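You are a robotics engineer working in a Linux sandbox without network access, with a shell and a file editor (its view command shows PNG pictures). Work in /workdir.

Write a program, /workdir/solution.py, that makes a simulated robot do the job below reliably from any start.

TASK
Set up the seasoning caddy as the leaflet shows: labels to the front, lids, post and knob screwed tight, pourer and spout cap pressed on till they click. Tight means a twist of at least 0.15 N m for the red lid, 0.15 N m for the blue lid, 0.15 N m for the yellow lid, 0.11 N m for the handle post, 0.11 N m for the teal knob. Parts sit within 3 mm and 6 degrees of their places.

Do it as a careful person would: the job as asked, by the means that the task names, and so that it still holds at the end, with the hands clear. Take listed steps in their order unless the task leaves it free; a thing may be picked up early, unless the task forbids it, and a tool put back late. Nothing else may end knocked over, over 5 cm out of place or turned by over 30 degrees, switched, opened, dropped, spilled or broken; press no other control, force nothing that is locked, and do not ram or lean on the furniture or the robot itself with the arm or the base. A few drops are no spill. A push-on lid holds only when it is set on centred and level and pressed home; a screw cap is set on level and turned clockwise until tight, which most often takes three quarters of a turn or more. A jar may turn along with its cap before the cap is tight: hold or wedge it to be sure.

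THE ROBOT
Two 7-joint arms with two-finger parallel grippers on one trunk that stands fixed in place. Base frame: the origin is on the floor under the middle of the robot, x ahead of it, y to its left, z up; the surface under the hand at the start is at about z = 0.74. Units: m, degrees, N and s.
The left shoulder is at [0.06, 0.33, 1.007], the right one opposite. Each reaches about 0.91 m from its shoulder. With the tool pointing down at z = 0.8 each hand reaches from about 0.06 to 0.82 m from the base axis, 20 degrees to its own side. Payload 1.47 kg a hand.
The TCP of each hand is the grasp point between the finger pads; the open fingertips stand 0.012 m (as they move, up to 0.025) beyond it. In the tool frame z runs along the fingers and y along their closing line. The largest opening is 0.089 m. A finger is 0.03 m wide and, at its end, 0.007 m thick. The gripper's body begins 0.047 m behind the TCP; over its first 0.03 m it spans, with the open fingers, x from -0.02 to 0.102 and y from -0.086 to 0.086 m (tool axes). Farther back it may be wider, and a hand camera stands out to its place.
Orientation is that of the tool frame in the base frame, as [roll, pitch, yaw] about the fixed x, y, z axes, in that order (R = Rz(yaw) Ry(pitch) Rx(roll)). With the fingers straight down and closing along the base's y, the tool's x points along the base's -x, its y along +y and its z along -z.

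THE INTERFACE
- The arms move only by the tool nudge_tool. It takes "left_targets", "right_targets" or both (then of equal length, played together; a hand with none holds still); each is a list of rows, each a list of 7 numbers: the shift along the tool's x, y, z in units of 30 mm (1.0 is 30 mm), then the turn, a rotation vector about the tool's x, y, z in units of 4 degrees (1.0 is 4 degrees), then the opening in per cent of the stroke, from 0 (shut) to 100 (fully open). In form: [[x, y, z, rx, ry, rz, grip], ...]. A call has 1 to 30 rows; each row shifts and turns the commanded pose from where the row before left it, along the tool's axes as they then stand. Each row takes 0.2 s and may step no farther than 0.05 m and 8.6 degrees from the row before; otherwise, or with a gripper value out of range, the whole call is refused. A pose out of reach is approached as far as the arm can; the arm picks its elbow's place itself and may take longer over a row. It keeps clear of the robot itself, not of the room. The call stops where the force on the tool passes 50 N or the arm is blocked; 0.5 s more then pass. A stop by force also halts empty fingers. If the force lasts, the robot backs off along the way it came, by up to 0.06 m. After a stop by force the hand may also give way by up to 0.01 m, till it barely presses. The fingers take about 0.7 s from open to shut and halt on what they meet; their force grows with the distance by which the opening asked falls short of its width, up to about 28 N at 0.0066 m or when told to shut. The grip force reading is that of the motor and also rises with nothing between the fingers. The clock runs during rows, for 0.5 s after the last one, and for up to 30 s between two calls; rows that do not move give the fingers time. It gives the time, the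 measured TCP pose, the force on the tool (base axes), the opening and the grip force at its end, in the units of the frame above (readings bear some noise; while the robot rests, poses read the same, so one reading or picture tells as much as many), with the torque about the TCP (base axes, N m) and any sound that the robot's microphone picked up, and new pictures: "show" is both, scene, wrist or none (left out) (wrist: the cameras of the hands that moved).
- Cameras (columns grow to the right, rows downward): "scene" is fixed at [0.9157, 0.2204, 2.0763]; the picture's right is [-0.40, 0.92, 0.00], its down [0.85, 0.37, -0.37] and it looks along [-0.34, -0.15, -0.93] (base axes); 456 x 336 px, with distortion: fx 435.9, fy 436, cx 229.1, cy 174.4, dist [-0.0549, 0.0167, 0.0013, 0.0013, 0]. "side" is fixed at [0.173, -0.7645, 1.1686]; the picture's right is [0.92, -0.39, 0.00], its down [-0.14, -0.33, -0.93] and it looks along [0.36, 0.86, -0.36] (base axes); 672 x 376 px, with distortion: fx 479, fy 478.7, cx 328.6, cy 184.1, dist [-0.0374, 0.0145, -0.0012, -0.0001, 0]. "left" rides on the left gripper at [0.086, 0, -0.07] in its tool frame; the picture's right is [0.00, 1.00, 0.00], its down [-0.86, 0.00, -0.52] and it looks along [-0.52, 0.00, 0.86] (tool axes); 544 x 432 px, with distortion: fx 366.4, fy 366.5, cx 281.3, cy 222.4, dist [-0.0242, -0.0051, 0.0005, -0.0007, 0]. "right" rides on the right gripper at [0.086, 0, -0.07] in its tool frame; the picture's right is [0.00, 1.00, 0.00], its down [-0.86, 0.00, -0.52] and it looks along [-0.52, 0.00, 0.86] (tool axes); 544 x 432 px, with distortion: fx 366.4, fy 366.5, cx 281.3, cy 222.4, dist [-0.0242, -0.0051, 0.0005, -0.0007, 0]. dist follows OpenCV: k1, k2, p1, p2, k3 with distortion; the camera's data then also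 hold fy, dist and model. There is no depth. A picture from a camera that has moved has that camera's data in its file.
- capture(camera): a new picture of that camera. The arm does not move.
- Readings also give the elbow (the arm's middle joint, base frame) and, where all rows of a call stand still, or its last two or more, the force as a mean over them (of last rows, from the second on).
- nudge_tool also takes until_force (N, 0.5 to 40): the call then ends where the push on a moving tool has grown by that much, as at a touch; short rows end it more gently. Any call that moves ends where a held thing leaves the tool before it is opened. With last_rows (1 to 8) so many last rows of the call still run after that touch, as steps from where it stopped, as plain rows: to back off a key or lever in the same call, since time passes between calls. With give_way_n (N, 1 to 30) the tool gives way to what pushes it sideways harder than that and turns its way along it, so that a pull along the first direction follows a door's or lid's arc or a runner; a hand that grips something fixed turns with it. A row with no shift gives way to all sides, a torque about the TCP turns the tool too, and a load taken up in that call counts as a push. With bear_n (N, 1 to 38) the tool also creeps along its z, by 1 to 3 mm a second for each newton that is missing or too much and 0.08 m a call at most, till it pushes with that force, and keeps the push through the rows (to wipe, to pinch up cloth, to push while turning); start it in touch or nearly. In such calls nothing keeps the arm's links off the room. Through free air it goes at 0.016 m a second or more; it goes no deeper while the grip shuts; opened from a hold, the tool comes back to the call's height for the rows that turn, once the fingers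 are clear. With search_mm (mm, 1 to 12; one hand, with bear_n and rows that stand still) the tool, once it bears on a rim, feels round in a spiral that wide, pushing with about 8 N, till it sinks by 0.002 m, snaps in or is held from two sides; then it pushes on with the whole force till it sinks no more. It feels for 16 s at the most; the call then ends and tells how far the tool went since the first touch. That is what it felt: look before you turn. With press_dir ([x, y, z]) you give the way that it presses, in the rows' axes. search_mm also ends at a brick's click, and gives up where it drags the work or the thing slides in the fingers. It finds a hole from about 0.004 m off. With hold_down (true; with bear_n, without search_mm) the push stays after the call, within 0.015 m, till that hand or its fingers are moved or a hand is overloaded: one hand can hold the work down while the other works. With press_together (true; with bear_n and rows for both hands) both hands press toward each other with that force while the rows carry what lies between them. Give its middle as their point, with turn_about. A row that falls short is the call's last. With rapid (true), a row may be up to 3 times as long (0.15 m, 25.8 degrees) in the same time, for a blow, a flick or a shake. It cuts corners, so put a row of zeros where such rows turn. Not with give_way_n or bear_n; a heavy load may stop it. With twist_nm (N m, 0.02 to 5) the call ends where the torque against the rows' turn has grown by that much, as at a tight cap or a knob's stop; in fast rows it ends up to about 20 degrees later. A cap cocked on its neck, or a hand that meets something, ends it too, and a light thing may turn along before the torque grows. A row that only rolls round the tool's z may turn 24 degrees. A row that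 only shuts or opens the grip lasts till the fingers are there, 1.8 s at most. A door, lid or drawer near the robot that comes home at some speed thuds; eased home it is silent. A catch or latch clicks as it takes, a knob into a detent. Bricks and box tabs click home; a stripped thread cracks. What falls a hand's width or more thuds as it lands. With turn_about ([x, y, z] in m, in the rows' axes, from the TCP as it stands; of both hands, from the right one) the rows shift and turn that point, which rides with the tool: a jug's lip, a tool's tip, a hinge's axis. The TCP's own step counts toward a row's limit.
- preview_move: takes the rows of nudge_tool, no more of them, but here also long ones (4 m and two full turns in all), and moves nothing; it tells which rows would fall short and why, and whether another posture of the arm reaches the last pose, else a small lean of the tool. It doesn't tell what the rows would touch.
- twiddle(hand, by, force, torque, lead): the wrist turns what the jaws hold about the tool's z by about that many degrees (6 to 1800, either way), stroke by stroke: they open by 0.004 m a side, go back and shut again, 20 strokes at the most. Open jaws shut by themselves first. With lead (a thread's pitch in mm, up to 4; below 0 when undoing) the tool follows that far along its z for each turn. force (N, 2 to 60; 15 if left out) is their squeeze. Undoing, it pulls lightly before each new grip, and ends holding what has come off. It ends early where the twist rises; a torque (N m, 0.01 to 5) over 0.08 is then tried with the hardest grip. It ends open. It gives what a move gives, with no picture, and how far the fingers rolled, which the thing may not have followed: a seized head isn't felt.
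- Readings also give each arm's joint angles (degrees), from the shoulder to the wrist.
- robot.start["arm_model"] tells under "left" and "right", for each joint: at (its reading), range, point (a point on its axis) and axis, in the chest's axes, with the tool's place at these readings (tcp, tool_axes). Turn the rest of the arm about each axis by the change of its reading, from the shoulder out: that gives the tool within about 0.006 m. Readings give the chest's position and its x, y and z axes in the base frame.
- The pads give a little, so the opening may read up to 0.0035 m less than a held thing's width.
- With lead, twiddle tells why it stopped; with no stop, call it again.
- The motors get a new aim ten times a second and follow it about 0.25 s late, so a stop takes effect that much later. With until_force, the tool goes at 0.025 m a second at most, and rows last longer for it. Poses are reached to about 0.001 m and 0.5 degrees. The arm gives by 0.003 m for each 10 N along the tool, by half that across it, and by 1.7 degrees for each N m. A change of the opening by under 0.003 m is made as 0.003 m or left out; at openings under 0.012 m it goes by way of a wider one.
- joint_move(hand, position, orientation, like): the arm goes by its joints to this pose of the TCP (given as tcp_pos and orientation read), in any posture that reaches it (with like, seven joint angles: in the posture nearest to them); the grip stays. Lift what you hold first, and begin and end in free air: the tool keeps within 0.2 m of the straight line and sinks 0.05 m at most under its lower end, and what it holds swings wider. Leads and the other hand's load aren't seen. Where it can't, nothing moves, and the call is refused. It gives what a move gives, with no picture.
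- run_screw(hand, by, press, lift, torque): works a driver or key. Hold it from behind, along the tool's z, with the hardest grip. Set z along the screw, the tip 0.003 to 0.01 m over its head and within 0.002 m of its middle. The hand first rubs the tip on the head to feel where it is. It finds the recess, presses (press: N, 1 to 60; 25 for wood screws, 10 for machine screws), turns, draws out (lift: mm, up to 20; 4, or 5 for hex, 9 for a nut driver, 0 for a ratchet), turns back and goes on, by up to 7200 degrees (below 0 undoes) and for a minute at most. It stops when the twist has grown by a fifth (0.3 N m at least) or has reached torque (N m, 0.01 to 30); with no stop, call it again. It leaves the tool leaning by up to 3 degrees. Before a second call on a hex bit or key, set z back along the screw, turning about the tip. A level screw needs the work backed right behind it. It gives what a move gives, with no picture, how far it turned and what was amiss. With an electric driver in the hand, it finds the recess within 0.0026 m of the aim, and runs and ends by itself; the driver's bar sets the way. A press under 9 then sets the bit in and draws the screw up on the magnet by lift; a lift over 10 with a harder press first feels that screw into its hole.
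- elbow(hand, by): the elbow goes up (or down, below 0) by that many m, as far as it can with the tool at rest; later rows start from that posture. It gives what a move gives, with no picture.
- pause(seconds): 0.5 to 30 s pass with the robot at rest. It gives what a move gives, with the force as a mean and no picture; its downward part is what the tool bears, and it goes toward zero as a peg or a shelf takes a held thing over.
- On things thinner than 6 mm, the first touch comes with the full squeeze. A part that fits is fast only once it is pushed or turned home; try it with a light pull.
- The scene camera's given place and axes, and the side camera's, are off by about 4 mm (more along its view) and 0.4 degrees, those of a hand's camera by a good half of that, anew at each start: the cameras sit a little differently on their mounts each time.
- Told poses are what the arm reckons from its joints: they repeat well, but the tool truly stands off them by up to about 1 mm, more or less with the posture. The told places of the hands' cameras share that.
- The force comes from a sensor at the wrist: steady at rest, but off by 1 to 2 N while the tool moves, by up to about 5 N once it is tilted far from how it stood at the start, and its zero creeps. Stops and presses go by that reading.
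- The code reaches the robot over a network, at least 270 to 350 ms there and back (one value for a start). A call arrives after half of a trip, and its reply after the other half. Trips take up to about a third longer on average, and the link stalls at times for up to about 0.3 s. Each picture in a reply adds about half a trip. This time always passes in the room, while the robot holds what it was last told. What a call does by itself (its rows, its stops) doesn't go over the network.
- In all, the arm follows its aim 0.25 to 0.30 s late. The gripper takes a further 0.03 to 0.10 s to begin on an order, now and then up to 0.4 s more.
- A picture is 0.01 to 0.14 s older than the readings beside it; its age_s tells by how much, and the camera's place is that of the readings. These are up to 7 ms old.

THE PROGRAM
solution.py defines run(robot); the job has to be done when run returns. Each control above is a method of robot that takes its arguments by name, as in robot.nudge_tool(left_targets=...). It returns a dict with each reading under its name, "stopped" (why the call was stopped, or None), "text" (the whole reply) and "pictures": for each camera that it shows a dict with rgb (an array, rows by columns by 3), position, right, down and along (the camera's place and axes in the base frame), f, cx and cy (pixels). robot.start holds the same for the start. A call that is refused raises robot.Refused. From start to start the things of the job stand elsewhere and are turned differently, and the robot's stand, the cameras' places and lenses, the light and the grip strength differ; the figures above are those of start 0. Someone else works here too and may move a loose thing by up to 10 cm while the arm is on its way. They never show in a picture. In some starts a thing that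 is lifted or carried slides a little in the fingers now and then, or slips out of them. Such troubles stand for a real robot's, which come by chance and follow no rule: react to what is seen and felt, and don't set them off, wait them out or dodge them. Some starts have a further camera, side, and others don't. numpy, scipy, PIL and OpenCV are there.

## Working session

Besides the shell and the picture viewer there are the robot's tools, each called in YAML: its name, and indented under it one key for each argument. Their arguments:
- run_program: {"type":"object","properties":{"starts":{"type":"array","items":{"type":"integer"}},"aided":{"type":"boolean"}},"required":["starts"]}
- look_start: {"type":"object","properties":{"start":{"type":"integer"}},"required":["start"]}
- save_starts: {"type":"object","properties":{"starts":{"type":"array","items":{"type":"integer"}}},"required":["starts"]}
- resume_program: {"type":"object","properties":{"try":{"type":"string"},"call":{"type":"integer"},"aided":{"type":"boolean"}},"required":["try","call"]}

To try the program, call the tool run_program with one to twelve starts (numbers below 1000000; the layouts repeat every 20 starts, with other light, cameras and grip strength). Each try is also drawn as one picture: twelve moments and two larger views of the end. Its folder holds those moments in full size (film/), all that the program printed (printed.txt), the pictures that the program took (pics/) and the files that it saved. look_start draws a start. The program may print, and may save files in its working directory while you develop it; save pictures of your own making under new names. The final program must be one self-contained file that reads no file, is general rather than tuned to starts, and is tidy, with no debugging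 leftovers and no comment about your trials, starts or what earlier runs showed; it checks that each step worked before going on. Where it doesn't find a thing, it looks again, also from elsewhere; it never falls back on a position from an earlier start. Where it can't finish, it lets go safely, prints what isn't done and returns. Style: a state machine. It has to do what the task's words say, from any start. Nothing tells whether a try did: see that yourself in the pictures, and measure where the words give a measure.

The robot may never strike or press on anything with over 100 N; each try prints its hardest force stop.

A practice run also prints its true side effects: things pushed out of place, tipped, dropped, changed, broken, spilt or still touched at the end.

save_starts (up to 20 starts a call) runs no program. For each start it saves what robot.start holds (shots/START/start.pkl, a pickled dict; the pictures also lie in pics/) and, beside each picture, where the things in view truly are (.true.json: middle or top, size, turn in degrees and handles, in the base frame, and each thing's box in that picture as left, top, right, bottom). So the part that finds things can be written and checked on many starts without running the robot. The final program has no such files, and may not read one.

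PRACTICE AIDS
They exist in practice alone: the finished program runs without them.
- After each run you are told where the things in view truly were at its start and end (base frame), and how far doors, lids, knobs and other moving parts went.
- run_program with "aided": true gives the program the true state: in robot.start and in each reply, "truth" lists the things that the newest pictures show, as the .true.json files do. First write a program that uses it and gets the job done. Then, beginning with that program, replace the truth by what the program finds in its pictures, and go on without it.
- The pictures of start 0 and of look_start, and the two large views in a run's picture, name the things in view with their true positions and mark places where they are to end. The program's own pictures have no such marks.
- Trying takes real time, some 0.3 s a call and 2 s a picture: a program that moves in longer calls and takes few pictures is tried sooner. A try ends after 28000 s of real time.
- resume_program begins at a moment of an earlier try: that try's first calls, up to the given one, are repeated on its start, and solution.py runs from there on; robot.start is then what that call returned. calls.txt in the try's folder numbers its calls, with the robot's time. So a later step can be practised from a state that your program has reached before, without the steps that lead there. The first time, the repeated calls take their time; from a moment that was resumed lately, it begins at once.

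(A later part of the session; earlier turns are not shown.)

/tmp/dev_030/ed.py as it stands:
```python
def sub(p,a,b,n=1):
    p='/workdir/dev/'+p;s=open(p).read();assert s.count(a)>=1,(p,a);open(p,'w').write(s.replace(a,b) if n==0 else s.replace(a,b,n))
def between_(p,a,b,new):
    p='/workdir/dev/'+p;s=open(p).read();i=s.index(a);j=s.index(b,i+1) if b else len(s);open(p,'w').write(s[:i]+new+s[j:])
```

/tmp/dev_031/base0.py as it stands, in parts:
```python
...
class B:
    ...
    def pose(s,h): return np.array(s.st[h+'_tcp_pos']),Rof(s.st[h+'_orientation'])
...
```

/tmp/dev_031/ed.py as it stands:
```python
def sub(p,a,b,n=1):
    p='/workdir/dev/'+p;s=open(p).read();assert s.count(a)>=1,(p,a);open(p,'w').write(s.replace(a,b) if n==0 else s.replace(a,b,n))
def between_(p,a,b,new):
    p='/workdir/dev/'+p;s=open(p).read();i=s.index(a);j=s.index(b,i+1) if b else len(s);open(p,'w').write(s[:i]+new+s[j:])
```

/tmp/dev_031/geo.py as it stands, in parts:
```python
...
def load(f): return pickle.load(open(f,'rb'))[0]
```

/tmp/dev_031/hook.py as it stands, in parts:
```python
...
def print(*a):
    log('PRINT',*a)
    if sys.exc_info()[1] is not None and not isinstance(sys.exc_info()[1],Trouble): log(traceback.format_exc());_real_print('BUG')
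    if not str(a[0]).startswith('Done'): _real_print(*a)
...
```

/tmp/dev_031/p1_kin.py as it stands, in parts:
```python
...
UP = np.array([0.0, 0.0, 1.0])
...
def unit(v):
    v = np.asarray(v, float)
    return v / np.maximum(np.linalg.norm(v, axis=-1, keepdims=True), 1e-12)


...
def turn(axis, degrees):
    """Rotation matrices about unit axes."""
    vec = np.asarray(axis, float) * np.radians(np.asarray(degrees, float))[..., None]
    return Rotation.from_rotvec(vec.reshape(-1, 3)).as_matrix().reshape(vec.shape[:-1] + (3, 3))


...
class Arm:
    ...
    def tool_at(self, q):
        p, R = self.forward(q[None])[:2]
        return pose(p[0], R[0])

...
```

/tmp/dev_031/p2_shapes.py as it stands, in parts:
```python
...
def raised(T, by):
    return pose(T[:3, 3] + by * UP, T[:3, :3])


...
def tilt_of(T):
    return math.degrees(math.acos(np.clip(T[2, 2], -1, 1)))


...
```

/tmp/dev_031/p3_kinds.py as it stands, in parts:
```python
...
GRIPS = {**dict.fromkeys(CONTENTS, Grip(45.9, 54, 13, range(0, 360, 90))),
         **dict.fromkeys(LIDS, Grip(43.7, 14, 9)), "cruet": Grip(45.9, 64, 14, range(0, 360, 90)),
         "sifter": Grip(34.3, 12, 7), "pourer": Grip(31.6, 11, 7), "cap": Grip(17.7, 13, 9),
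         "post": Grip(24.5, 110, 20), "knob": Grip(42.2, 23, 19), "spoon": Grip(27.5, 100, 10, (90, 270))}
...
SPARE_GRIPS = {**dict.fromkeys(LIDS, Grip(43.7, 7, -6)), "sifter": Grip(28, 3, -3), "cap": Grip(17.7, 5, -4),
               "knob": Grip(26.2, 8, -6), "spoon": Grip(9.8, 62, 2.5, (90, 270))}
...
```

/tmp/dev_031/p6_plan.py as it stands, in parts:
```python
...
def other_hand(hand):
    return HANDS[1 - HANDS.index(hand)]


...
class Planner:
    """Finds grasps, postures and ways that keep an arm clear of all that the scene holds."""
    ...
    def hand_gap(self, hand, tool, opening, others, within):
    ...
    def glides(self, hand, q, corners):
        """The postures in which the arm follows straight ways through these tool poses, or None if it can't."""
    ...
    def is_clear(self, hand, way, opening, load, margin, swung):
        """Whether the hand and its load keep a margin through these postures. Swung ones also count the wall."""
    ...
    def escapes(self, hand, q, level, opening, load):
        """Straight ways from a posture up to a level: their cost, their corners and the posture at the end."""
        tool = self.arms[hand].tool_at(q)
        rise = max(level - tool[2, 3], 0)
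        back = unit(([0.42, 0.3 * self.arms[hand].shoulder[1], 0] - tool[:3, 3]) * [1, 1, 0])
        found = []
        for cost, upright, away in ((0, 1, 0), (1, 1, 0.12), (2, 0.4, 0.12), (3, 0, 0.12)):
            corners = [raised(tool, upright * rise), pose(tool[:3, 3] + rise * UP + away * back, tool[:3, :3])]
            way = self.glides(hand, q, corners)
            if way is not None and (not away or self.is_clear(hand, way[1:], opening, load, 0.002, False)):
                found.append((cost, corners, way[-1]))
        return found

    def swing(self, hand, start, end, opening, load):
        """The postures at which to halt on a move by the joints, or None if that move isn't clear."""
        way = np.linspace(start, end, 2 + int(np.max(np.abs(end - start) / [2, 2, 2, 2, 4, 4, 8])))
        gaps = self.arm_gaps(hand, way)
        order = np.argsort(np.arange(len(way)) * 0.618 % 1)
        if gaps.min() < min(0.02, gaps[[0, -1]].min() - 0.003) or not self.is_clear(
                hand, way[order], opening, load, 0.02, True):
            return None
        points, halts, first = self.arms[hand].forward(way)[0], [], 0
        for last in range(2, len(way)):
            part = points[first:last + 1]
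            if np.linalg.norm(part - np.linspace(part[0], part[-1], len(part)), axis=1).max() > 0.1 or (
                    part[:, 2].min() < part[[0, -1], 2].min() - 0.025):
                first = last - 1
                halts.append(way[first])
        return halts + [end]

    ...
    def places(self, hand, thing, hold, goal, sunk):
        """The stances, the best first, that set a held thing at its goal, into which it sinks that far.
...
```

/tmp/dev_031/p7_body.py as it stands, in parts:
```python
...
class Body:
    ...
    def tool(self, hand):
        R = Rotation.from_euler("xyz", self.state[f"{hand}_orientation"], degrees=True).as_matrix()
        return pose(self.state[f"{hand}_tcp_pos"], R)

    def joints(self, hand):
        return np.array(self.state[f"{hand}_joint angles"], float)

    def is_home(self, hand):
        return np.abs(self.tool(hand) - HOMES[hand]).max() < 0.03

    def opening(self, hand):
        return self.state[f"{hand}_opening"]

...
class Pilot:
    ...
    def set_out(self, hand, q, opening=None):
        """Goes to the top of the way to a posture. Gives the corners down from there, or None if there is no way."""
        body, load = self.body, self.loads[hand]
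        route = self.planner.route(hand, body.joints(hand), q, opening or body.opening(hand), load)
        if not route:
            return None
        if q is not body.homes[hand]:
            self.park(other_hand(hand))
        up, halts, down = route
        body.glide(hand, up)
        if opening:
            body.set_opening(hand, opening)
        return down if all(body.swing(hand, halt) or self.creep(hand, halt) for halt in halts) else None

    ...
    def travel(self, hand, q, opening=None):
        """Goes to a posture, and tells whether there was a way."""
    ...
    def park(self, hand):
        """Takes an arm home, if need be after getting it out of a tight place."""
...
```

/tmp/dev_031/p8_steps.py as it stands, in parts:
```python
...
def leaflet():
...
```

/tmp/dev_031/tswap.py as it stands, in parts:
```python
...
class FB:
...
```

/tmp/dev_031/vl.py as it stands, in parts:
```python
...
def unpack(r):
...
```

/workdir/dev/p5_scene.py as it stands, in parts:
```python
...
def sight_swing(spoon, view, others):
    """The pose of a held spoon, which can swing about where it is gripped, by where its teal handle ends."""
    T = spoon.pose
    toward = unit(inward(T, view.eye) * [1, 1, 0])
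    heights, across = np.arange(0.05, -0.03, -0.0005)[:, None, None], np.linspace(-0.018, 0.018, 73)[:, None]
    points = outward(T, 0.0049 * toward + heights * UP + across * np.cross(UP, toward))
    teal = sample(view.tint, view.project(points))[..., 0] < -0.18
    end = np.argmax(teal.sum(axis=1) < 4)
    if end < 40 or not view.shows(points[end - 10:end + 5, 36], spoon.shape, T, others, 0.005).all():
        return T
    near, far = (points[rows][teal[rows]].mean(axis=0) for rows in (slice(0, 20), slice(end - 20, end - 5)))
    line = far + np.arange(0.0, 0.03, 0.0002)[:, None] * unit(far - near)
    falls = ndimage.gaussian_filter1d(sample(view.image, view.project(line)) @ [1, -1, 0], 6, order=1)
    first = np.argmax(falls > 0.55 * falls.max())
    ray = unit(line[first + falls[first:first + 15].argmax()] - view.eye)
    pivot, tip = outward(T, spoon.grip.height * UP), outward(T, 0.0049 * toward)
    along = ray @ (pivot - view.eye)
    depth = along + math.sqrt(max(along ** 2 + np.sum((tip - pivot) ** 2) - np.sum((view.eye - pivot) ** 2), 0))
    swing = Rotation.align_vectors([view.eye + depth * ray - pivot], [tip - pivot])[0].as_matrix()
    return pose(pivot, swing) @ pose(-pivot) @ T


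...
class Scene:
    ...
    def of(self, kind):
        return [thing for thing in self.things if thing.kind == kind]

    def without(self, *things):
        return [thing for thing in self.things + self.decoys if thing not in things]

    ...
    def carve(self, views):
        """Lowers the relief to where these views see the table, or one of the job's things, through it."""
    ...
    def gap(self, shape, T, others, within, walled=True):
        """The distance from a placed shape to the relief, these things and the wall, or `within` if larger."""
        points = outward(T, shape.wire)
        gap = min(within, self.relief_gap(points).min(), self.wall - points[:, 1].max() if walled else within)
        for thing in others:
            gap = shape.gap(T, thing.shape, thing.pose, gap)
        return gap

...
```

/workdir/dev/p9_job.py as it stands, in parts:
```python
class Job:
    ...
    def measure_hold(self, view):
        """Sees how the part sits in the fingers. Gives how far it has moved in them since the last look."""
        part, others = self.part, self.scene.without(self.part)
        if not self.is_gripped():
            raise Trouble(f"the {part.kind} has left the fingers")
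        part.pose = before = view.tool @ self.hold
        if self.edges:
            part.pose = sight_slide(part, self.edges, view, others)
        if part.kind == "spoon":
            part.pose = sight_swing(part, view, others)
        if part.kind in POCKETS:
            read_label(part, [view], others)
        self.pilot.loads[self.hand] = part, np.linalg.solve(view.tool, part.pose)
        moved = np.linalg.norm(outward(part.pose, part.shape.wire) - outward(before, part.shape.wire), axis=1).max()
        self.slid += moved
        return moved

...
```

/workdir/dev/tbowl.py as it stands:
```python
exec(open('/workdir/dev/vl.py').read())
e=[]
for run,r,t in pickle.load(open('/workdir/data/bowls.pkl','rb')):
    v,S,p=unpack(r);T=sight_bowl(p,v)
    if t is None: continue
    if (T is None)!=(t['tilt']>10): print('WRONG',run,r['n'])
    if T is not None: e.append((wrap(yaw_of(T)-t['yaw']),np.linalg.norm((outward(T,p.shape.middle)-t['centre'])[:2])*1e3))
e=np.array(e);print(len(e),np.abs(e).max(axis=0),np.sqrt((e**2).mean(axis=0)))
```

View /workdir/pics/m.png

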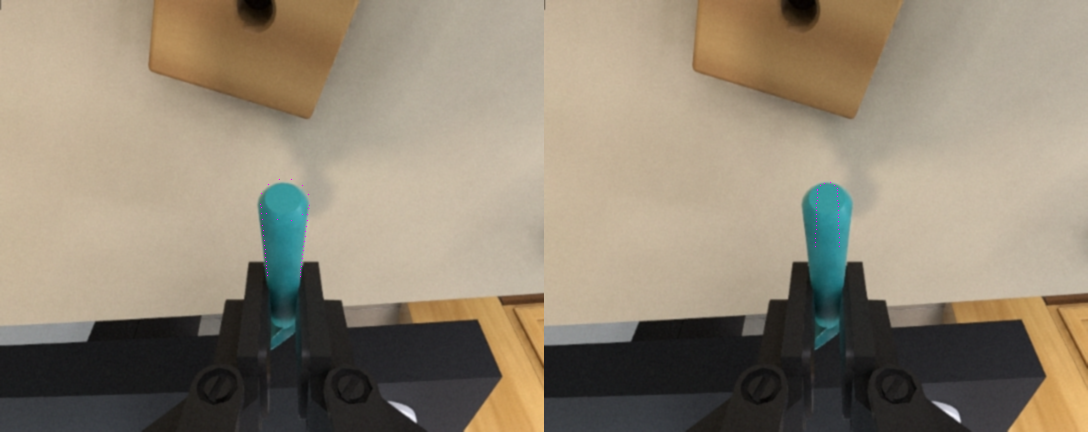

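```bash
cd /workdir; export OMP_NUM_THREADS=1 OPENBLAS_NUM_THREADS=1; cat > /tmp/e.py <<'E'
exec(open('/workdir/dev/ed.py').read())
sub('p5_scene.py','''    depth = along + math.sqrt(max(along ** 2 + np.sum((tip - pivot) ** 2) - np.sum((view.eye - pivot) ** 2), 0))
''','''    beyond = math.sqrt(max(along ** 2 + np.sum((tip - pivot) ** 2) - np.sum((view.eye - pivot) ** 2), 0))
    depth = along + math.copysign(beyond, ray @ (tip - pivot))
''')
E
python3 /tmp/e.py; cat > dev/t4.py <<'E'
exec(open('/workdir/dev/tswap.py').read().split('kinds=sys.argv[2:];seen')[0])
run='032_start104';r=rec(run,718);v,S,p=unpack(r);p.grip=SPARE_GRIPS['spoon'];T=sight_swing(p,v,S.without(p));print(tilt_of(p.pose),tilt_of(T))
r=rec(run,616);v,S,p=unpack(r);S.carve([])
B=FB(pickle.load(open(f'/workdir/runs/{run}/start.pkl','rb')));P=Planner(B,S)
goal=S.of('caddy')[0].pose@leaflet()[-1].place
hold=rec(run,620)['hold'];st=P.places('left',p,hold,goal,.028);q=np.array([54.56,57.96,2.96,40.08,-7.82,73.67,33.]);A=B.arms['left']
print(A.tool_at(q)[:3,3],A.tool_at(st[0].q)[:3,3])
for level in (.92,.945,.97,1.0,1.03,1.06,1.09):
    print(level,[[c for c,_,_ in P.escapes('left',x,level,.0275,(p,hold))] for x in (q,st[0].q)])
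    for c,_,e in P.escapes('left',st[0].q,level,.0275,(p,hold)):
        T=A.tool_at(e);print('   ',c,T[:3,3],'load gap %.3f'%S.gap(p.shape,T@hold,S.without(p),.1),'hand %.3f'%P.hand_gap('left',T,.0275,S.without(p),.1))
E
python3 dev/t4.py
```

```text
108.0 99.85222040133216
[ 0.49 -0.27  0.91] [0.66 0.13 0.94]
0.92 [[0, 1, 2, 3], [0]]
    0 [0.66 0.13 0.94] load gap 0.028 hand 0.029
0.945 [[2, 3], [0]]
    0 [0.66 0.13 0.94] load gap 0.028 hand 0.029
0.97 [[3], [0]]
    0 [0.66 0.13 0.97] load gap 0.028 hand 0.035
1.0 [[3], []]
1.03 [[3], []]
1.06 [[3], []]
1.09 [[3], []]
```

```bash
cd /workdir; export OMP_NUM_THREADS=1 OPENBLAS_NUM_THREADS=1; cat > /tmp/e.py <<'E'
exec(open('/workdir/dev/ed.py').read())
between_('p6_plan.py','        back = unit(([0.42','    def swing(','''        back = unit(([0.42, 0.3 * self.arms[hand].shoulder[1], 0] - tool[:3, 3]) * [1, 1, 0])
        found = []
        for cost, upright, away in ((0, 1, 0), (1, 1, 0.12), (2, 0.4, 0.12), (3, 0, 0.12)):
            for aside, margin in ((0, 0.002), (60, 0.005), (-60, 0.005))[:3 if away else 1]:
                corners = [raised(tool, upright * rise), pose(rise * UP + away * turn(UP, aside) @ back) @ tool]
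                way = self.glides(hand, q, corners)
                if way is not None and (not away or self.is_clear(hand, way[1:], opening, load, margin, False)):
                    found.append((cost + abs(aside) / 30, corners, way[-1]))
                    break
        return found

''')
sub('p7_body.py','''        route = self.planner.route(hand, body.joints(hand), q, opening or body.opening(hand), load)
        if not route:
            return None
        if q is not body.homes[hand]:
            self.park(other_hand(hand))
''','''        home, width = body.homes[hand], opening or body.opening(hand)
        route = self.planner.route(hand, body.joints(hand), q, width, load)
        if not route and q is not home and not body.is_home(hand):
            onward = self.planner.route(hand, home, q, width, load) and self.travel(hand, home)
            route = onward and self.planner.route(hand, body.joints(hand), q, width, load)
        if not route:
            return None
        if q is not home:
            self.park(other_hand(hand))
''')
E
python3 /tmp/e.py; cat >> dev/t4.py <<'E'
print(P.route('left',q,st[0].q,.0275,(p,hold)) is not None,P.route('left',B.homes['left'],st[0].q,.0275,(p,hold)) is not None)
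E
python3 dev/t4.py;  (timeout 560 python3 dev/tplan.py 0 1 2 3 4 5 6 7 8 9 > /tmp/a0 2>&1 & timeout 560 python3 dev/tplan.py 10 11 12 13 14 15 16 17 18 19 > /tmp/a1 2>&1; wait); cat /tmp/a0 /tmp/a1 | cut -c1-220
```

```text
108.0 99.85222040133216
[ 0.49 -0.27  0.91] [0.66 0.13 0.94]
0.92 [[0.0, 1.0, 2.0, 3.0], [0.0]]
    0.0 [0.66 0.13 0.94] load gap 0.028 hand 0.029
0.945 [[2.0, 3.0], [0.0]]
    0.0 [0.66 0.13 0.94] load gap 0.028 hand 0.029
0.97 [[3.0], [0.0, 3.0]]
    0.0 [0.66 0.13 0.97] load gap 0.028 hand 0.035
    3.0 [0.61 0.02 0.97] load gap 0.008 hand 0.068
1.0 [[3.0], [4.0]]
    4.0 [0.59 0.22 1.  ] load gap 0.031 hand 0.071
1.03 [[3.0], [4.0, 5.0]]
    4.0 [0.59 0.22 1.03] load gap 0.039 hand 0.091
    5.0 [0.59 0.22 1.03] load gap 0.039 hand 0.091
1.06 [[3.0], [5.0]]
    5.0 [0.59 0.22 1.06] load gap 0.060 hand 0.100
1.09 [[3.0], [5.0]]
    5.0 [0.59 0.22 1.09] load gap 0.086 hand 0.100
True True
0 10s cru:l10 cap:r10 spo:r10
1 12s 
2 14s cru:l30 pep:l20 cap:r0/9>r60/8 spo:r10
3 9s 
4 13s spo:l10/7
5 14s sif:r10 pos:r0>l0 spo:r10
6 11s cru:l10 pos:r0>l0 kno:r0>l0 spo:r10
7 14s sal:l10 sif:r10
8 17s sif:r20
9 21s gar:l20 pep:l10 sif:l10 cap:r60/8
10 13s sal:l10
11 13s pep:l10 sif:l10 cap:r60/8
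12 18s gar:l20 sif:l10 cap:r45/12 spo:r10
13 17s gar:l20
14 15s gar:l10 cru:l10 cap:r60/8
15 13s spo:r10
16 18s sal:l10
17 10s cru:l20 sal:l45/12 cap:r60/7 kno:r0>l0
18 14s cap:l60/9 spo:r10
19 12s sal:l30 spo:r10
```

```bash
cd /workdir; cat > /tmp/e.py <<'E'
exec(open('/workdir/dev/ed.py').read())
sub('p5_scene.py','''    beyond = math.sqrt(max(along ** 2 + np.sum((tip - pivot) ** 2) - np.sum((view.eye - pivot) ** 2), 0))
    depth = along + math.copysign(beyond, ray @ (tip - pivot))
''','''    depth = along + math.sqrt(max(along ** 2 + np.sum((tip - pivot) ** 2) - np.sum((view.eye - pivot) ** 2), 0))
''')
sub('p9_job.py','''        if part.kind == "spoon":
            part.pose = sight_swing(''','''        if part.grip is GRIPS["spoon"]:
            part.pose = sight_swing(''')
E
python3 /tmp/e.py
./build.sh dev; rm -rf /tmp/dev_033; cp -r dev /tmp/dev_033; grep -h "Trouble\|miss [0-9]\|REFUSED\|BUG" runs/032_*/log.txt | cut -c1-120 | awk '{$1="";$2="";print}' | cut -c1-70 | sort | uniq -c | sort -rn | head -20
```

```text
2448 solution.py
      6   PRINT Trouble in 'carry': no way on with the spoon
      2   joint_move {} stopped (right hand): the held thing left the tool; th
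      2   PRINT Trouble in 'carry': stopped (right hand): the held thing left 
      2   PRINT Trouble in 'carry': stopped (left hand): the held thing left t
      1   joint_move {} stopped (left hand): the held thing left the tool; the
      1   joint_move {} ['miss 9'] z 1.0692 op 0.0889 F [-0. 0. 0.] Mz 0.00
      1   joint_move {} ['miss 9'] z 1.0688 op 0.0888 F [0. 0. 0.] Mz 0.00
      1   joint_move {} ['miss 9'] z 1.0688 op 0.0888 F [-1. 1. 0.] Mz 0.04
      1   joint_move {} ['miss 9'] z 1.0688 op 0.0888 F [-0. 1. 0.] Mz 0.05
      1   joint_move {} ['miss 9'] z 1.0687 op 0.0887 F [ 0. -0. -0.] Mz 0.00
      1   joint_move {} ['miss 9'] z 1.0686 op 0.0889 F [-0. 0. 0.] Mz 0.00
      1   joint_move {} ['miss 9'] z 1.0686 op 0.0889 F [-0. 0. 0.] Mz -0.01
      1   joint_move {} ['miss 9'] z 1.0686 op 0.0888 F [0. 0. 0.] Mz -0.02
      1   joint_move {} ['miss 9'] z 1.0682 op 0.0889 F [ 0. -0. -0.] Mz 0.00
      1   joint_move {} ['miss 9'] z 1.0680 op 0.0887 F [-0. -0. -0.] Mz 0.00
      1   joint_move {} ['miss 9'] z 1.0678 op 0.0889 F [ 0. -0. 0.] Mz 0.00
      1   joint_move {} ['miss 9'] z 0.9996 op 0.0460 F [ 0. -0. -2.] Mz -0.05
      1   joint_move {} ['miss 9'] z 0.9963 op 0.0887 F [ 0. -0. 0.] Mz -0.01
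      1   joint_move {} ['miss 9'] z 0.9472 op 0.0176 F [-0. -0. -0.] Mz 0.03
      1   joint_move {} ['miss 9'] z 0.9455 op 0.0348 F [ 1. 0. -0.] Mz 0.00
```

run_program:
  starts: [112,113,114,115,116,117,118,119,124,128,144,148]
  aided: true

```text
start 112: the program ran to its end; ended at 1434 s after 534 calls; force stops 0; side effects: none; picture: runs/033_start112/film.png
truly, at the start (base frame, m): bamboo caddy base middle [0.52, 0.032, 0.769], turned -82.0 degrees; garlic shaker middle [0.441, 0.509, 0.783], turned -111.0 degrees; sifter top middle [0.327, 0.493, 0.748], turned 82.0 degrees; salt shaker middle [0.391, 0.381, 0.783], turned 20.0 degrees; sifter top middle [0.276, -0.219, 0.748], turned 178.0 degrees; pepper shaker middle [0.567, 0.316, 0.783], turned -160.0 degrees; sifter top middle [0.468, 0.3, 0.748], turned 75.0 degrees; oyster sauce cruet middle [0.496, 0.43, 0.796], turned 101.0 degrees; teal spice spoon middle [0.412, -0.276, 0.802], turned -85.0 degrees; red lid middle [0.402, -0.012, 0.752], turned -98.0 degrees; blue lid middle [0.305, 0.027, 0.752], turned 61.0 degrees; yellow lid middle [0.379, 0.122, 0.752], turned -92.0 degrees; green pourer middle [0.389, -0.08, 0.759], turned -75.0 degrees; black spout cap middle [0.338, -0.12, 0.749], turned -72.0 degrees; handle post middle [0.581, -0.22, 0.811], turned -99.0 degrees; teal knob middle [0.375, -0.18, 0.757], turned -71.0 degrees
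truly, at the end (base frame, m): bamboo caddy base middle [0.52, 0.032, 0.769], turned -82.0 degrees; garlic shaker middle [0.502, 0.156, 0.793], turned -84.0 degrees; sifter top middle [0.513, 0.087, 0.836], turned 94.0 degrees; salt shaker middle [0.512, 0.087, 0.793], turned -84.0 degrees; sifter top middle [0.528, -0.022, 0.836], turned -116.0 degrees; pepper shaker middle [0.528, -0.022, 0.793], turned -84.0 degrees; sifter top middle [0.502, 0.157, 0.836], turned 49.0 degrees; oyster sauce cruet middle [0.539, -0.091, 0.806], turned -82.0 degrees; teal spice spoon middle [0.487, 0.028, 0.827], turned -81.0 degrees; red lid middle [0.502, 0.156, 0.836], turned 104.0 degrees; blue lid middle [0.512, 0.087, 0.836], turned -125.0 degrees; yellow lid middle [0.528, -0.022, 0.836], turned 78.0 degrees; green pourer middle [0.539, -0.091, 0.869], turned -66.0 degrees; black spout cap middle [0.539, -0.091, 0.885], turned -51.0 degrees; handle post middle [0.54, 0.035, 0.841], turned -61.0 degrees; teal knob middle [0.54, 0.035, 0.917], turned -122.0 degrees
The caddy is set up.

start 113: the program ran to its end; ended at 1332 s after 484 calls; force stops 0; side effects: none; picture: runs/033_start113/film.png
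truly, at the start (base frame, m): bamboo caddy base middle [0.468, 0.091, 0.769], turned -84.0 degrees; garlic shaker middle [0.247, 0.299, 0.783], turned 107.0 degrees; sifter top middle [0.318, 0.266, 0.748], turned -47.0 degrees; salt shaker middle [0.519, 0.461, 0.783], turned -12.0 degrees; sifter top middle [0.351, -0.142, 0.748], turned -98.0 degrees; pepper shaker middle [0.354, 0.475, 0.783], turned 15.0 degrees; sifter top middle [0.337, 0.01, 0.748], turned -104.0 degrees; oyster sauce cruet middle [0.31, 0.392, 0.796], turned -33.0 degrees; teal spice spoon middle [0.365, -0.304, 0.802], turned -123.0 degrees; red lid middle [0.247, -0.026, 0.752], turned -24.0 degrees; blue lid middle [0.269, 0.056, 0.752], turned -104.0 degrees; yellow lid middle [0.308, 0.167, 0.752], turned 89.0 degrees; green pourer middle [0.333, -0.078, 0.759], turned 6.0 degrees; black spout cap middle [0.264, -0.159, 0.751], turned -87.0 degrees; handle post middle [0.526, -0.225, 0.811], turned -75.0 degrees; teal knob middle [0.443, -0.18, 0.757], turned -109.0 degrees
truly, at the end (base frame, m): bamboo caddy base middle [0.468, 0.091, 0.769], turned -84.0 degrees; garlic shaker middle [0.455, 0.215, 0.793], turned -86.0 degrees; sifter top middle [0.455, 0.215, 0.836], turned -76.0 degrees; salt shaker middle [0.463, 0.146, 0.793], turned -86.0 degrees; sifter top middle [0.462, 0.146, 0.836], turned -36.0 degrees; pepper shaker middle [0.474, 0.036, 0.793], turned -86.0 degrees; sifter top middle [0.474, 0.036, 0.836], turned -99.0 degrees; oyster sauce cruet middle [0.482, -0.033, 0.806], turned -84.0 degrees; teal spice spoon middle [0.436, 0.088, 0.827], turned -84.0 degrees; red lid middle [0.455, 0.215, 0.836], turned 178.0 degrees; blue lid middle [0.463, 0.146, 0.836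], turned 62.0 degrees; yellow lid middle [0.474, 0.036, 0.836], turned -130.0 degrees; green pourer middle [0.482, -0.033, 0.869], turned 12.0 degrees; black spout cap middle [0.482, -0.033, 0.885], turned -21.0 degrees; handle post middle [0.488, 0.093, 0.841], turned -69.0 degrees; teal knob middle [0.488, 0.093, 0.917], turned -44.0 degrees
The caddy is set up.

start 114: the program ran to its end; ended at 1530 s after 581 calls; force stops 0; side effects: none; picture: runs/033_start114/film.png
truly, at the start (base frame, m): bamboo caddy base middle [0.491, 0.021, 0.769], turned -104.0 degrees; garlic shaker middle [0.275, 0.491, 0.783], turned 47.0 degrees; sifter top middle [0.434, 0.229, 0.748], turned 109.0 degrees; salt shaker middle [0.45, 0.356, 0.783], turned -20.0 degrees; sifter top middle [0.318, -0.017, 0.748], turned -149.0 degrees; pepper shaker middle [0.358, 0.286, 0.783], turned -104.0 degrees; sifter top middle [0.332, 0.132, 0.748], turned 48.0 degrees; oyster sauce cruet middle [0.27, 0.298, 0.796], turned -155.0 degrees; teal spice spoon middle [0.374, -0.307, 0.802], turned -73.0 degrees; red lid middle [0.343, 0.057, 0.752], turned 99.0 degrees; blue lid middle [0.248, 0.04, 0.752], turned -72.0 degrees; yellow lid middle [0.264, 0.206, 0.752], turned -79.0 degrees; green pourer middle [0.352, -0.09, 0.759], turned -94.0 degrees; black spout cap middle [0.244, -0.083, 0.749], turned 145.0 degrees; handle post middle [0.521, -0.23, 0.811], turned -91.0 degrees; teal knob middle [0.333, -0.156, 0.757], turned -91.0 degrees
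truly, at the end (base frame, m): bamboo caddy base middle [0.491, 0.021, 0.769], turned -103.0 degrees; garlic shaker middle [0.52, 0.143, 0.793], turned -106.0 degrees; sifter top middle [0.52, 0.142, 0.836], turned 91.0 degrees; salt shaker middle [0.503, 0.074, 0.793], turned -106.0 degrees; sifter top middle [0.478, -0.033, 0.836], turned -165.0 degrees; pepper shaker middle [0.478, -0.033, 0.793], turned -106.0 degrees; sifter top middle [0.504, 0.075, 0.836], turned 36.0 degrees; oyster sauce cruet middle [0.462, -0.101, 0.806], turned -103.0 degrees; teal spice spoon middle [0.458, 0.028, 0.827], turned -102.0 degrees; red lid middle [0.52, 0.143, 0.836], turned -76.0 degrees; blue lid middle [0.503, 0.074, 0.836], turned 138.0 degrees; yellow lid middle [0.478, -0.033, 0.836], turned 43.0 degrees; green pourer middle [0.462, -0.101, 0.869], turned -79.0 degrees; black spout cap middle [0.462, -0.101, 0.885], turned -13.0 degrees; handle post middle [0.51, 0.016, 0.841], turned -77.0 degrees; teal knob middle [0.51, 0.016, 0.917], turned -105.0 degrees
The spoon sits the wrong way, so it is taken out again.
The caddy is set up.

start 115: the program ran to its end; ended at 1340 s after 495 calls; force stops 0; side effects: none; picture: runs/033_start115/film.png
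truly, at the start (base frame, m): bamboo caddy base middle [0.535, 0.051, 0.769], turned -94.0 degrees; garlic shaker middle [0.565, 0.309, 0.783], turned -168.0 degrees; sifter top middle [0.416, 0.429, 0.748], turned 125.0 degrees; salt shaker middle [0.409, 0.264, 0.783], turned 160.0 degrees; sifter top middle [0.51, -0.177, 0.748], turned 169.0 degrees; pepper shaker middle [0.482, 0.326, 0.783], turned 91.0 degrees; sifter top middle [0.327, 0.138, 0.748], turned 116.0 degrees; oyster sauce cruet middle [0.588, 0.417, 0.796], turned 21.0 degrees; teal spice spoon middle [0.465, -0.341, 0.802], turned -72.0 degrees; red lid middle [0.331, -0.094, 0.752], turned -158.0 degrees; blue lid middle [0.405, 0.105, 0.752], turned -174.0 degrees; yellow lid middle [0.323, 0.028, 0.752], turned -92.0 degrees; green pourer middle [0.401, -0.109, 0.759], turned 60.0 degrees; black spout cap middle [0.334, -0.03, 0.751], turned -127.0 degrees; handle post middle [0.507, -0.245, 0.811], turned -114.0 degrees; teal knob middle [0.31, -0.225, 0.757], turned -101.0 degrees
truly, at the end (base frame, m): bamboo caddy base middle [0.535, 0.051, 0.769], turned -94.0 degrees; garlic shaker middle [0.543, 0.176, 0.793], turned -96.0 degrees; sifter top middle [0.543, 0.176, 0.836], turned 179.0 degrees; salt shaker middle [0.538, 0.106, 0.793], turned -96.0 degrees; sifter top middle [0.531, -0.004, 0.836], turned 162.0 degrees; pepper shaker middle [0.532, -0.004, 0.793], turned -96.0 degrees; sifter top middle [0.538, 0.106, 0.836], turned 110.0 degrees; oyster sauce cruet middle [0.528, -0.073, 0.806], turned -94.0 degrees; teal spice spoon middle [0.502, 0.053, 0.827], turned -93.0 degrees; red lid middle [0.543, 0.176, 0.836], turned 0.0 degrees; blue lid middle [0.538, 0.106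, 0.836], turned 16.0 degrees; yellow lid middle [0.532, -0.004, 0.836], turned 70.0 degrees; green pourer middle [0.528, -0.073, 0.869], turned 86.0 degrees; black spout cap middle [0.528, -0.073, 0.885], turned -161.0 degrees; handle post middle [0.555, 0.05, 0.841], turned -118.0 degrees; teal knob middle [0.555, 0.05, 0.917], turned -134.0 degrees
The caddy is set up.

start 116: the program ran to its end; ended at 1447 s after 536 calls; force stops 0; side effects: none; picture: runs/033_start116/film.png
truly, at the start (base frame, m): bamboo caddy base middle [0.493, -0.033, 0.769], turned 80.0 degrees; garlic shaker middle [0.561, 0.361, 0.783], turned 30.0 degrees; sifter top middle [0.396, 0.292, 0.748], turned 36.0 degrees; salt shaker middle [0.25, 0.229, 0.783], turned 108.0 degrees; sifter top middle [0.366, 0.062, 0.748], turned 173.0 degrees; pepper shaker middle [0.429, 0.374, 0.783], turned -142.0 degrees; sifter top middle [0.413, 0.198, 0.748], turned -100.0 degrees; oyster sauce cruet middle [0.533, 0.245, 0.796], turned 175.0 degrees; teal spice spoon middle [0.388, -0.347, 0.802], turned -129.0 degrees; red lid middle [0.339, -0.016, 0.752], turned -98.0 degrees; blue lid middle [0.326, 0.133, 0.752], turned -73.0 degrees; yellow lid middle [0.273, 0.057, 0.752], turned 157.0 degrees; green pourer middle [0.343, -0.112, 0.759], turned -119.0 degrees; black spout cap middle [0.399, -0.256, 0.751], turned -54.0 degrees; handle post middle [0.47, -0.25, 0.811], turned -78.0 degrees; teal knob middle [0.307, -0.216, 0.757], turned -59.0 degrees
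truly, at the end (base frame, m): bamboo caddy base middle [0.493, -0.033, 0.769], turned 80.0 degrees; garlic shaker middle [0.47, -0.156, 0.793], turned 78.0 degrees; sifter top middle [0.471, -0.156, 0.836], turned -33.0 degrees; salt shaker middle [0.483, -0.087, 0.793], turned 77.0 degrees; sifter top middle [0.502, 0.021, 0.836], turned -171.0 degrees; pepper shaker middle [0.502, 0.021, 0.793], turned 77.0 degrees; sifter top middle [0.483, -0.087, 0.836], turned -78.0 degrees; oyster sauce cruet middle [0.515, 0.09, 0.806], turned 80.0 degrees; teal spice spoon middle [0.525, -0.038, 0.827], turned 80.0 degrees; red lid middle [0.47, -0.156, 0.836], turned 26.0 degrees; blue lid middle [0.483, -0.087, 0.836], turned 110.0 degrees; yellow lid middle [0.502, 0.021, 0.836], turned 11.0 degrees; green pourer middle [0.515, 0.09, 0.869], turned -160.0 degrees; black spout cap middle [0.515, 0.09, 0.885], turned 25.0 degrees; handle post middle [0.473, -0.029, 0.841], turned 32.0 degrees; teal knob middle [0.473, -0.029, 0.917], turned -40.0 degrees
The caddy is set up.

start 117: the program ran to its end; ended at 1447 s after 549 calls; force stops 0; side effects: none; picture: runs/033_start117/film.png
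truly, at the start (base frame, m): bamboo caddy base middle [0.647, 0.008, 0.769], turned -80.0 degrees; garlic shaker middle [0.452, 0.193, 0.783], turned -31.0 degrees; sifter top middle [0.413, -0.191, 0.748], turned 60.0 degrees; salt shaker middle [0.407, 0.454, 0.783], turned -28.0 degrees; sifter top middle [0.504, 0.096, 0.748], turned 80.0 degrees; pepper shaker middle [0.428, 0.359, 0.783], turned -134.0 degrees; sifter top middle [0.628, -0.351, 0.748], turned 13.0 degrees; oyster sauce cruet middle [0.58, 0.255, 0.796], turned 30.0 degrees; teal spice spoon middle [0.44, -0.364, 0.802], turned -128.0 degrees; red lid middle [0.509, -0.018, 0.752], turned -57.0 degrees; blue lid middle [0.43, -0.008, 0.752], turned -108.0 degrees; yellow lid middle [0.438, 0.096, 0.752], turned -86.0 degrees; green pourer middle [0.516, -0.129, 0.759], turned -108.0 degrees; black spout cap middle [0.459, -0.096, 0.749], turned 107.0 degrees; handle post middle [0.564, -0.195, 0.811], turned -116.0 degrees; teal knob middle [0.48, -0.269, 0.757], turned -118.0 degrees
truly, at the end (base frame, m): bamboo caddy base middle [0.648, 0.008, 0.769], turned -80.0 degrees; garlic shaker middle [0.627, 0.131, 0.793], turned -82.0 degrees; sifter top middle [0.657, -0.046, 0.836], turned 127.0 degrees; salt shaker middle [0.639, 0.062, 0.793], turned -83.0 degrees; sifter top middle [0.627, 0.131, 0.836], turned 57.0 degrees; pepper shaker middle [0.657, -0.046, 0.793], turned -83.0 degrees; sifter top middle [0.639, 0.062, 0.836], turned -41.0 degrees; oyster sauce cruet middle [0.67, -0.115, 0.806], turned -80.0 degrees; teal spice spoon middle [0.615, 0.003, 0.827], turned -81.0 degrees; red lid middle [0.627, 0.131, 0.836], turned 116.0 degrees; blue lid middle [0.639, 0.062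, 0.836], turned 95.0 degrees; yellow lid middle [0.657, -0.046, 0.836], turned 88.0 degrees; green pourer middle [0.67, -0.115, 0.869], turned -69.0 degrees; black spout cap middle [0.67, -0.115, 0.885], turned -80.0 degrees; handle post middle [0.668, 0.012, 0.841], turned -107.0 degrees; teal knob middle [0.668, 0.012, 0.917], turned -19.0 degrees
The caddy is set up.

start 118: the program ran to its end; ended at 1546 s after 600 calls; force stops 0; side effects: none; picture: runs/033_start118/film.png
truly, at the start (base frame, m): bamboo caddy base middle [0.586, 0.172, 0.769], turned -71.0 degrees; garlic shaker middle [0.427, 0.31, 0.783], turned 74.0 degrees; sifter top middle [0.459, -0.23, 0.748], turned 67.0 degrees; salt shaker middle [0.438, 0.494, 0.783], turned -3.0 degrees; sifter top middle [0.44, 0.079, 0.748], turned 52.0 degrees; pepper shaker middle [0.476, 0.417, 0.783], turned 177.0 degrees; sifter top middle [0.537, -0.167, 0.748], turned -27.0 degrees; oyster sauce cruet middle [0.68, 0.441, 0.796], turned 52.0 degrees; teal spice spoon middle [0.363, -0.25, 0.802], turned -98.0 degrees; red lid middle [0.343, 0.026, 0.752], turned -77.0 degrees; blue lid middle [0.377, 0.136, 0.752], turned -93.0 degrees; yellow lid middle [0.385, 0.21, 0.752], turned 151.0 degrees; green pourer middle [0.452, -0.048, 0.759], turned 12.0 degrees; black spout cap middle [0.39, -0.1, 0.749], turned 178.0 degrees; handle post middle [0.613, -0.063, 0.811], turned -91.0 degrees; teal knob middle [0.533, -0.046, 0.757], turned 154.0 degrees
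truly, at the end (base frame, m): bamboo caddy base middle [0.586, 0.172, 0.769], turned -71.0 degrees; garlic shaker middle [0.546, 0.291, 0.793], turned -74.0 degrees; sifter top middle [0.546, 0.291, 0.836], turned 62.0 degrees; salt shaker middle [0.568, 0.225, 0.793], turned -74.0 degrees; sifter top middle [0.603, 0.12, 0.836], turned 38.0 degrees; pepper shaker middle [0.603, 0.12, 0.793], turned -74.0 degrees; sifter top middle [0.568, 0.224, 0.836], turned 50.0 degrees; oyster sauce cruet middle [0.626, 0.054, 0.806], turned -71.0 degrees; teal spice spoon middle [0.554, 0.162, 0.827], turned -72.0 degrees; red lid middle [0.546, 0.291, 0.836], turned 167.0 degrees; blue lid middle [0.568, 0.225, 0.836], turned 120.0 degrees; yellow lid middle [0.603, 0.12, 0.836], turned -79.0 degrees; green pourer middle [0.626, 0.054, 0.869], turned 63.0 degrees; black spout cap middle [0.626, 0.054, 0.885], turned 79.0 degrees; handle post middle [0.605, 0.179, 0.841], turned -43.0 degrees; teal knob middle [0.605, 0.179, 0.917], turned -158.0 degrees
Trouble in 'carry': stopped in row 5 (left hand): the held thing left the tool; the commanded pose is now the measured one
The spoon sits the wrong way, so it is taken out again.
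The caddy is set up.

start 119: the program ran to its end; ended at 1458 s after 545 calls; force stops 0; side effects: none; picture: runs/033_start119/film.png
truly, at the start (base frame, m): bamboo caddy base middle [0.495, 0.085, 0.769], turned 89.0 degrees; garlic shaker middle [0.292, 0.269, 0.783], turned 85.0 degrees; sifter top middle [0.357, 0.207, 0.748], turned -151.0 degrees; salt shaker middle [0.231, 0.342, 0.783], turned -58.0 degrees; sifter top middle [0.33, 0.36, 0.748], turned 76.0 degrees; pepper shaker middle [0.529, 0.337, 0.783], turned -84.0 degrees; sifter top middle [0.375, -0.011, 0.748], turned 1.0 degrees; oyster sauce cruet middle [0.406, 0.31, 0.796], turned -58.0 degrees; teal spice spoon middle [0.39, -0.295, 0.802], turned -67.0 degrees; red lid middle [0.277, 0.051, 0.752], turned -79.0 degrees; blue lid middle [0.3, 0.122, 0.752], turned -91.0 degrees; yellow lid middle [0.282, 0.203, 0.752], turned -87.0 degrees; green pourer middle [0.37, -0.074, 0.759], turned -68.0 degrees; black spout cap middle [0.33, 0.041, 0.751], turned -115.0 degrees; handle post middle [0.43, -0.184, 0.811], turned -58.0 degrees; teal knob middle [0.269, -0.11, 0.757], turned -85.0 degrees
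truly, at the end (base frame, m): bamboo caddy base middle [0.495, 0.085, 0.769], turned 89.0 degrees; garlic shaker middle [0.492, -0.04, 0.793], turned 87.0 degrees; sifter top middle [0.496, 0.14, 0.836], turned -154.0 degrees; salt shaker middle [0.494, 0.03, 0.793], turned 87.0 degrees; sifter top middle [0.494, 0.03, 0.836], turned 66.0 degrees; pepper shaker middle [0.496, 0.14, 0.793], turned 87.0 degrees; sifter top middle [0.492, -0.04, 0.836], turned -1.0 degrees; oyster sauce cruet middle [0.497, 0.21, 0.806], turned 89.0 degrees; teal spice spoon middle [0.527, 0.084, 0.827], turned 89.0 degrees; red lid middle [0.492, -0.04, 0.836], turned 23.0 degrees; blue lid middle [0.494, 0.03, 0.836], turned 72.0 degrees; yellow lid middle [0.496, 0.14, 0.836], turned 78.0 degrees; green pourer middle [0.497, 0.21, 0.869], turned -9.0 degrees; black spout cap middle [0.497, 0.21, 0.885], turned -57.0 degrees; handle post middle [0.475, 0.085, 0.841], turned -60.0 degrees; teal knob middle [0.475, 0.085, 0.917], turned -56.0 degrees
Trouble in 'grasp': stopped in row 5 (left hand): the held thing left the tool; the commanded pose is now the measured one
The caddy is set up.

start 124: the program ran to its end; ended at 1779 s after 724 calls; force stops 0; side effects: none; picture: runs/033_start124/film.png
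truly, at the start (base frame, m): bamboo caddy base middle [0.61, 0.126, 0.769], turned 91.0 degrees; garlic shaker middle [0.439, 0.348, 0.783], turned -12.0 degrees; sifter top middle [0.543, -0.154, 0.748], turned -85.0 degrees; salt shaker middle [0.65, 0.408, 0.783], turned 82.0 degrees; sifter top middle [0.476, -0.009, 0.748], turned 38.0 degrees; pepper shaker middle [0.564, 0.366, 0.783], turned 17.0 degrees; sifter top middle [0.501, 0.092, 0.748], turned -10.0 degrees; oyster sauce cruet middle [0.391, 0.218, 0.796], turned -33.0 degrees; teal spice spoon middle [0.504, -0.274, 0.802], turned -115.0 degrees; red lid middle [0.44, -0.087, 0.752], turned -68.0 degrees; blue lid middle [0.433, 0.059, 0.752], turned -88.0 degrees; yellow lid middle [0.394, 0.143, 0.752], turned -109.0 degrees; green pourer middle [0.504, -0.078, 0.759], turned -76.0 degrees; black spout cap middle [0.347, -0.12, 0.751], turned -77.0 degrees; handle post middle [0.654, -0.151, 0.811], turned -122.0 degrees; teal knob middle [0.415, -0.18, 0.757], turned -68.0 degrees
truly, at the end (base frame, m): bamboo caddy base middle [0.61, 0.126, 0.769], turned 91.0 degrees; garlic shaker middle [0.611, 0.001, 0.793], turned 88.0 degrees; sifter top middle [0.609, 0.181, 0.836], turned -88.0 degrees; salt shaker middle [0.61, 0.071, 0.793], turned 88.0 degrees; sifter top middle [0.612, 0.001, 0.836], turned 36.0 degrees; pepper shaker middle [0.609, 0.181, 0.793], turned 88.0 degrees; sifter top middle [0.61, 0.071, 0.836], turned 20.0 degrees; oyster sauce cruet middle [0.608, 0.251, 0.806], turned 91.0 degrees; teal spice spoon middle [0.719, 0.074, 0.75], turned 171.0 degrees; red lid middle [0.611, 0.001, 0.836], turned 127.0 degrees; blue lid middle [0.61, 0.071, 0.836], turned 80.0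 degrees; yellow lid middle [0.609, 0.181, 0.836], turned 86.0 degrees; green pourer middle [0.608, 0.251, 0.869], turned -45.0 degrees; black spout cap middle [0.608, 0.251, 0.885], turned -76.0 degrees; handle post middle [0.59, 0.126, 0.841], turned -62.0 degrees; teal knob middle [0.59, 0.126, 0.917], turned -7.0 degrees
Trouble in 'check': the spoon isn't on the caddy
Trouble in 'plan': no way to take the spoon to its place
Trouble in 'plan': no way to take the spoon to its place
Trouble in 'plan': no way to take the spoon to its place
Trouble in 'plan': no way to take the spoon to its place
Trouble in 'plan': no way to take the spoon to its place
Trouble in 'plan': no way to take the spoon to its place
Trouble in 'plan': no way to take the spoon to its place
Not done: spoon on the caddy.

start 128: the program ran to its end; ended at 1616 s after 606 calls; force stops 0; side effects: none; picture: runs/033_start128/film.png
truly, at the start (base frame, m): bamboo caddy base middle [0.482, 0.093, 0.769], turned -98.0 degrees; garlic shaker middle [0.333, 0.46, 0.783], turned -110.0 degrees; sifter top middle [0.334, -0.023, 0.748], turned 90.0 degrees; salt shaker middle [0.515, 0.474, 0.783], turned 122.0 degrees; sifter top middle [0.517, -0.275, 0.748], turned -85.0 degrees; pepper shaker middle [0.375, 0.382, 0.783], turned 163.0 degrees; sifter top middle [0.464, -0.187, 0.748], turned 78.0 degrees; oyster sauce cruet middle [0.5, 0.323, 0.796], turned 18.0 degrees; teal spice spoon middle [0.324, -0.307, 0.802], turned -120.0 degrees; red lid middle [0.342, 0.111, 0.752], turned -66.0 degrees; blue lid middle [0.274, 0.017, 0.752], turned -81.0 degrees; yellow lid middle [0.352, 0.194, 0.752], turned -89.0 degrees; green pourer middle [0.355, -0.128,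 0.759], turned -105.0 degrees; black spout cap middle [0.378, -0.208, 0.751], turned -126.0 degrees; handle post middle [0.54, -0.224, 0.811], turned -109.0 degrees; teal knob middle [0.296, -0.199, 0.757], turned -90.0 degrees
truly, at the end (base frame, m): bamboo caddy base middle [0.482, 0.093, 0.769], turned -98.0 degrees; garlic shaker middle [0.5, 0.217, 0.793], turned -100.0 degrees; sifter top middle [0.475, 0.038, 0.836], turned 108.0 degrees; salt shaker middle [0.49, 0.148, 0.793], turned -100.0 degrees; sifter top middle [0.5, 0.217, 0.836], turned -66.0 degrees; pepper shaker middle [0.475, 0.039, 0.793], turned -100.0 degrees; sifter top middle [0.49, 0.148, 0.836], turned 155.0 degrees; oyster sauce cruet middle [0.465, -0.031, 0.806], turned -98.0 degrees; teal spice spoon middle [0.45, 0.097, 0.827], turned -98.0 degrees; red lid middle [0.5, 0.217, 0.836], turned 126.0 degrees; blue lid middle [0.49, 0.148, 0.836], turned 136.0 degrees; yellow lid middle [0.475, 0.039, 0.836], turned 66.0 degrees; green pourer middle [0.465, -0.031, 0.869], turned -83.0 degrees; black spout cap middle [0.465, -0.031, 0.885], turned -75.0 degrees; handle post middle [0.502, 0.09, 0.841], turned -84.0 degrees; teal knob middle [0.502, 0.09, 0.917], turned -55.0 degrees
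Trouble in 'carry': stopped in row 11 (left hand): the held thing left the tool; the commanded pose is now the measured one
The caddy is set up.

start 144: the program ran to its end; ended at 1368 s after 508 calls; force stops 0; side effects: none; picture: runs/033_start144/film.png
truly, at the start (base frame, m): bamboo caddy base middle [0.61, 0.126, 0.769], turned 91.0 degrees; garlic shaker middle [0.439, 0.348, 0.783], turned -12.0 degrees; sifter top middle [0.543, -0.154, 0.748], turned -85.0 degrees; salt shaker middle [0.65, 0.408, 0.783], turned 82.0 degrees; sifter top middle [0.476, -0.009, 0.748], turned 38.0 degrees; pepper shaker middle [0.564, 0.366, 0.783], turned 17.0 degrees; sifter top middle [0.501, 0.092, 0.748], turned -10.0 degrees; oyster sauce cruet middle [0.391, 0.218, 0.796], turned -33.0 degrees; teal spice spoon middle [0.504, -0.274, 0.802], turned -115.0 degrees; red lid middle [0.44, -0.087, 0.752], turned -68.0 degrees; blue lid middle [0.433, 0.059, 0.752], turned -88.0 degrees; yellow lid middle [0.394, 0.143, 0.752], turned -109.0 degrees; green pourer middle [0.504, -0.078, 0.759], turned -76.0 degrees; black spout cap middle [0.347, -0.12, 0.751], turned -77.0 degrees; handle post middle [0.654, -0.151, 0.811], turned -122.0 degrees; teal knob middle [0.415, -0.18, 0.757], turned -68.0 degrees
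truly, at the end (base frame, m): bamboo caddy base middle [0.61, 0.126, 0.769], turned 91.0 degrees; garlic shaker middle [0.612, 0.001, 0.793], turned 89.0 degrees; sifter top middle [0.609, 0.181, 0.836], turned -55.0 degrees; salt shaker middle [0.611, 0.071, 0.793], turned 89.0 degrees; sifter top middle [0.611, 0.001, 0.836], turned 37.0 degrees; pepper shaker middle [0.609, 0.181, 0.793], turned 89.0 degrees; sifter top middle [0.611, 0.07, 0.836], turned 17.0 degrees; oyster sauce cruet middle [0.609, 0.251, 0.806], turned 91.0 degrees; teal spice spoon middle [0.643, 0.127, 0.827], turned 91.0 degrees; red lid middle [0.612, 0.001, 0.836], turned 128.0 degrees; blue lid middle [0.611, 0.071, 0.836], turned 110.0 degrees; yellow lid middle [0.609, 0.181, 0.836], turned 55.0 degrees; green pourer middle [0.609, 0.251, 0.869], turned -75.0 degrees; black spout cap middle [0.609, 0.251, 0.885], turned -15.0 degrees; handle post middle [0.59, 0.126, 0.841], turned -61.0 degrees; teal knob middle [0.59, 0.126, 0.917], turned -7.0 degrees
The caddy is set up.

start 148: the program ran to its end; ended at 1408 s after 524 calls; force stops 0; side effects: none; picture: runs/033_start148/film.png
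truly, at the start (base frame, m): bamboo caddy base middle [0.482, 0.093, 0.769], turned -98.0 degrees; garlic shaker middle [0.333, 0.46, 0.783], turned -110.0 degrees; sifter top middle [0.334, -0.023, 0.748], turned 90.0 degrees; salt shaker middle [0.515, 0.474, 0.783], turned 122.0 degrees; sifter top middle [0.517, -0.276, 0.748], turned -85.0 degrees; pepper shaker middle [0.375, 0.382, 0.783], turned 163.0 degrees; sifter top middle [0.464, -0.187, 0.748], turned 78.0 degrees; oyster sauce cruet middle [0.5, 0.323, 0.796], turned 18.0 degrees; teal spice spoon middle [0.324, -0.307, 0.802], turned -120.0 degrees; red lid middle [0.342, 0.11, 0.752], turned -66.0 degrees; blue lid middle [0.274, 0.017, 0.752], turned -81.0 degrees; yellow lid middle [0.352, 0.194, 0.752], turned -89.0 degrees; green pourer middle [0.355, -0.128, 0.759], turned -105.0 degrees; black spout cap middle [0.378, -0.208, 0.751], turned -126.0 degrees; handle post middle [0.54, -0.224, 0.811], turned -109.0 degrees; teal knob middle [0.296, -0.199, 0.757], turned -90.0 degrees
truly, at the end (base frame, m): bamboo caddy base middle [0.482, 0.093, 0.769], turned -98.0 degrees; garlic shaker middle [0.5, 0.217, 0.793], turned -100.0 degrees; sifter top middle [0.475, 0.038, 0.836], turned 109.0 degrees; salt shaker middle [0.49, 0.147, 0.793], turned -100.0 degrees; sifter top middle [0.5, 0.217, 0.836], turned -97.0 degrees; pepper shaker middle [0.475, 0.038, 0.793], turned -100.0 degrees; sifter top middle [0.49, 0.147, 0.836], turned 156.0 degrees; oyster sauce cruet middle [0.465, -0.03, 0.806], turned -98.0 degrees; teal spice spoon middle [0.45, 0.098, 0.827], turned -98.0 degrees; red lid middle [0.5, 0.217, 0.836], turned 148.0 degrees; blue lid middle [0.49, 0.147, 0.836],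 turned 74.0 degrees; yellow lid middle [0.475, 0.038, 0.836], turned 66.0 degrees; green pourer middle [0.465, -0.03, 0.869], turned -81.0 degrees; black spout cap middle [0.465, -0.03, 0.885], turned -73.0 degrees; handle post middle [0.502, 0.09, 0.841], turned -118.0 degrees; teal knob middle [0.502, 0.09, 0.917], turned -68.0 degrees
The caddy is set up.
```

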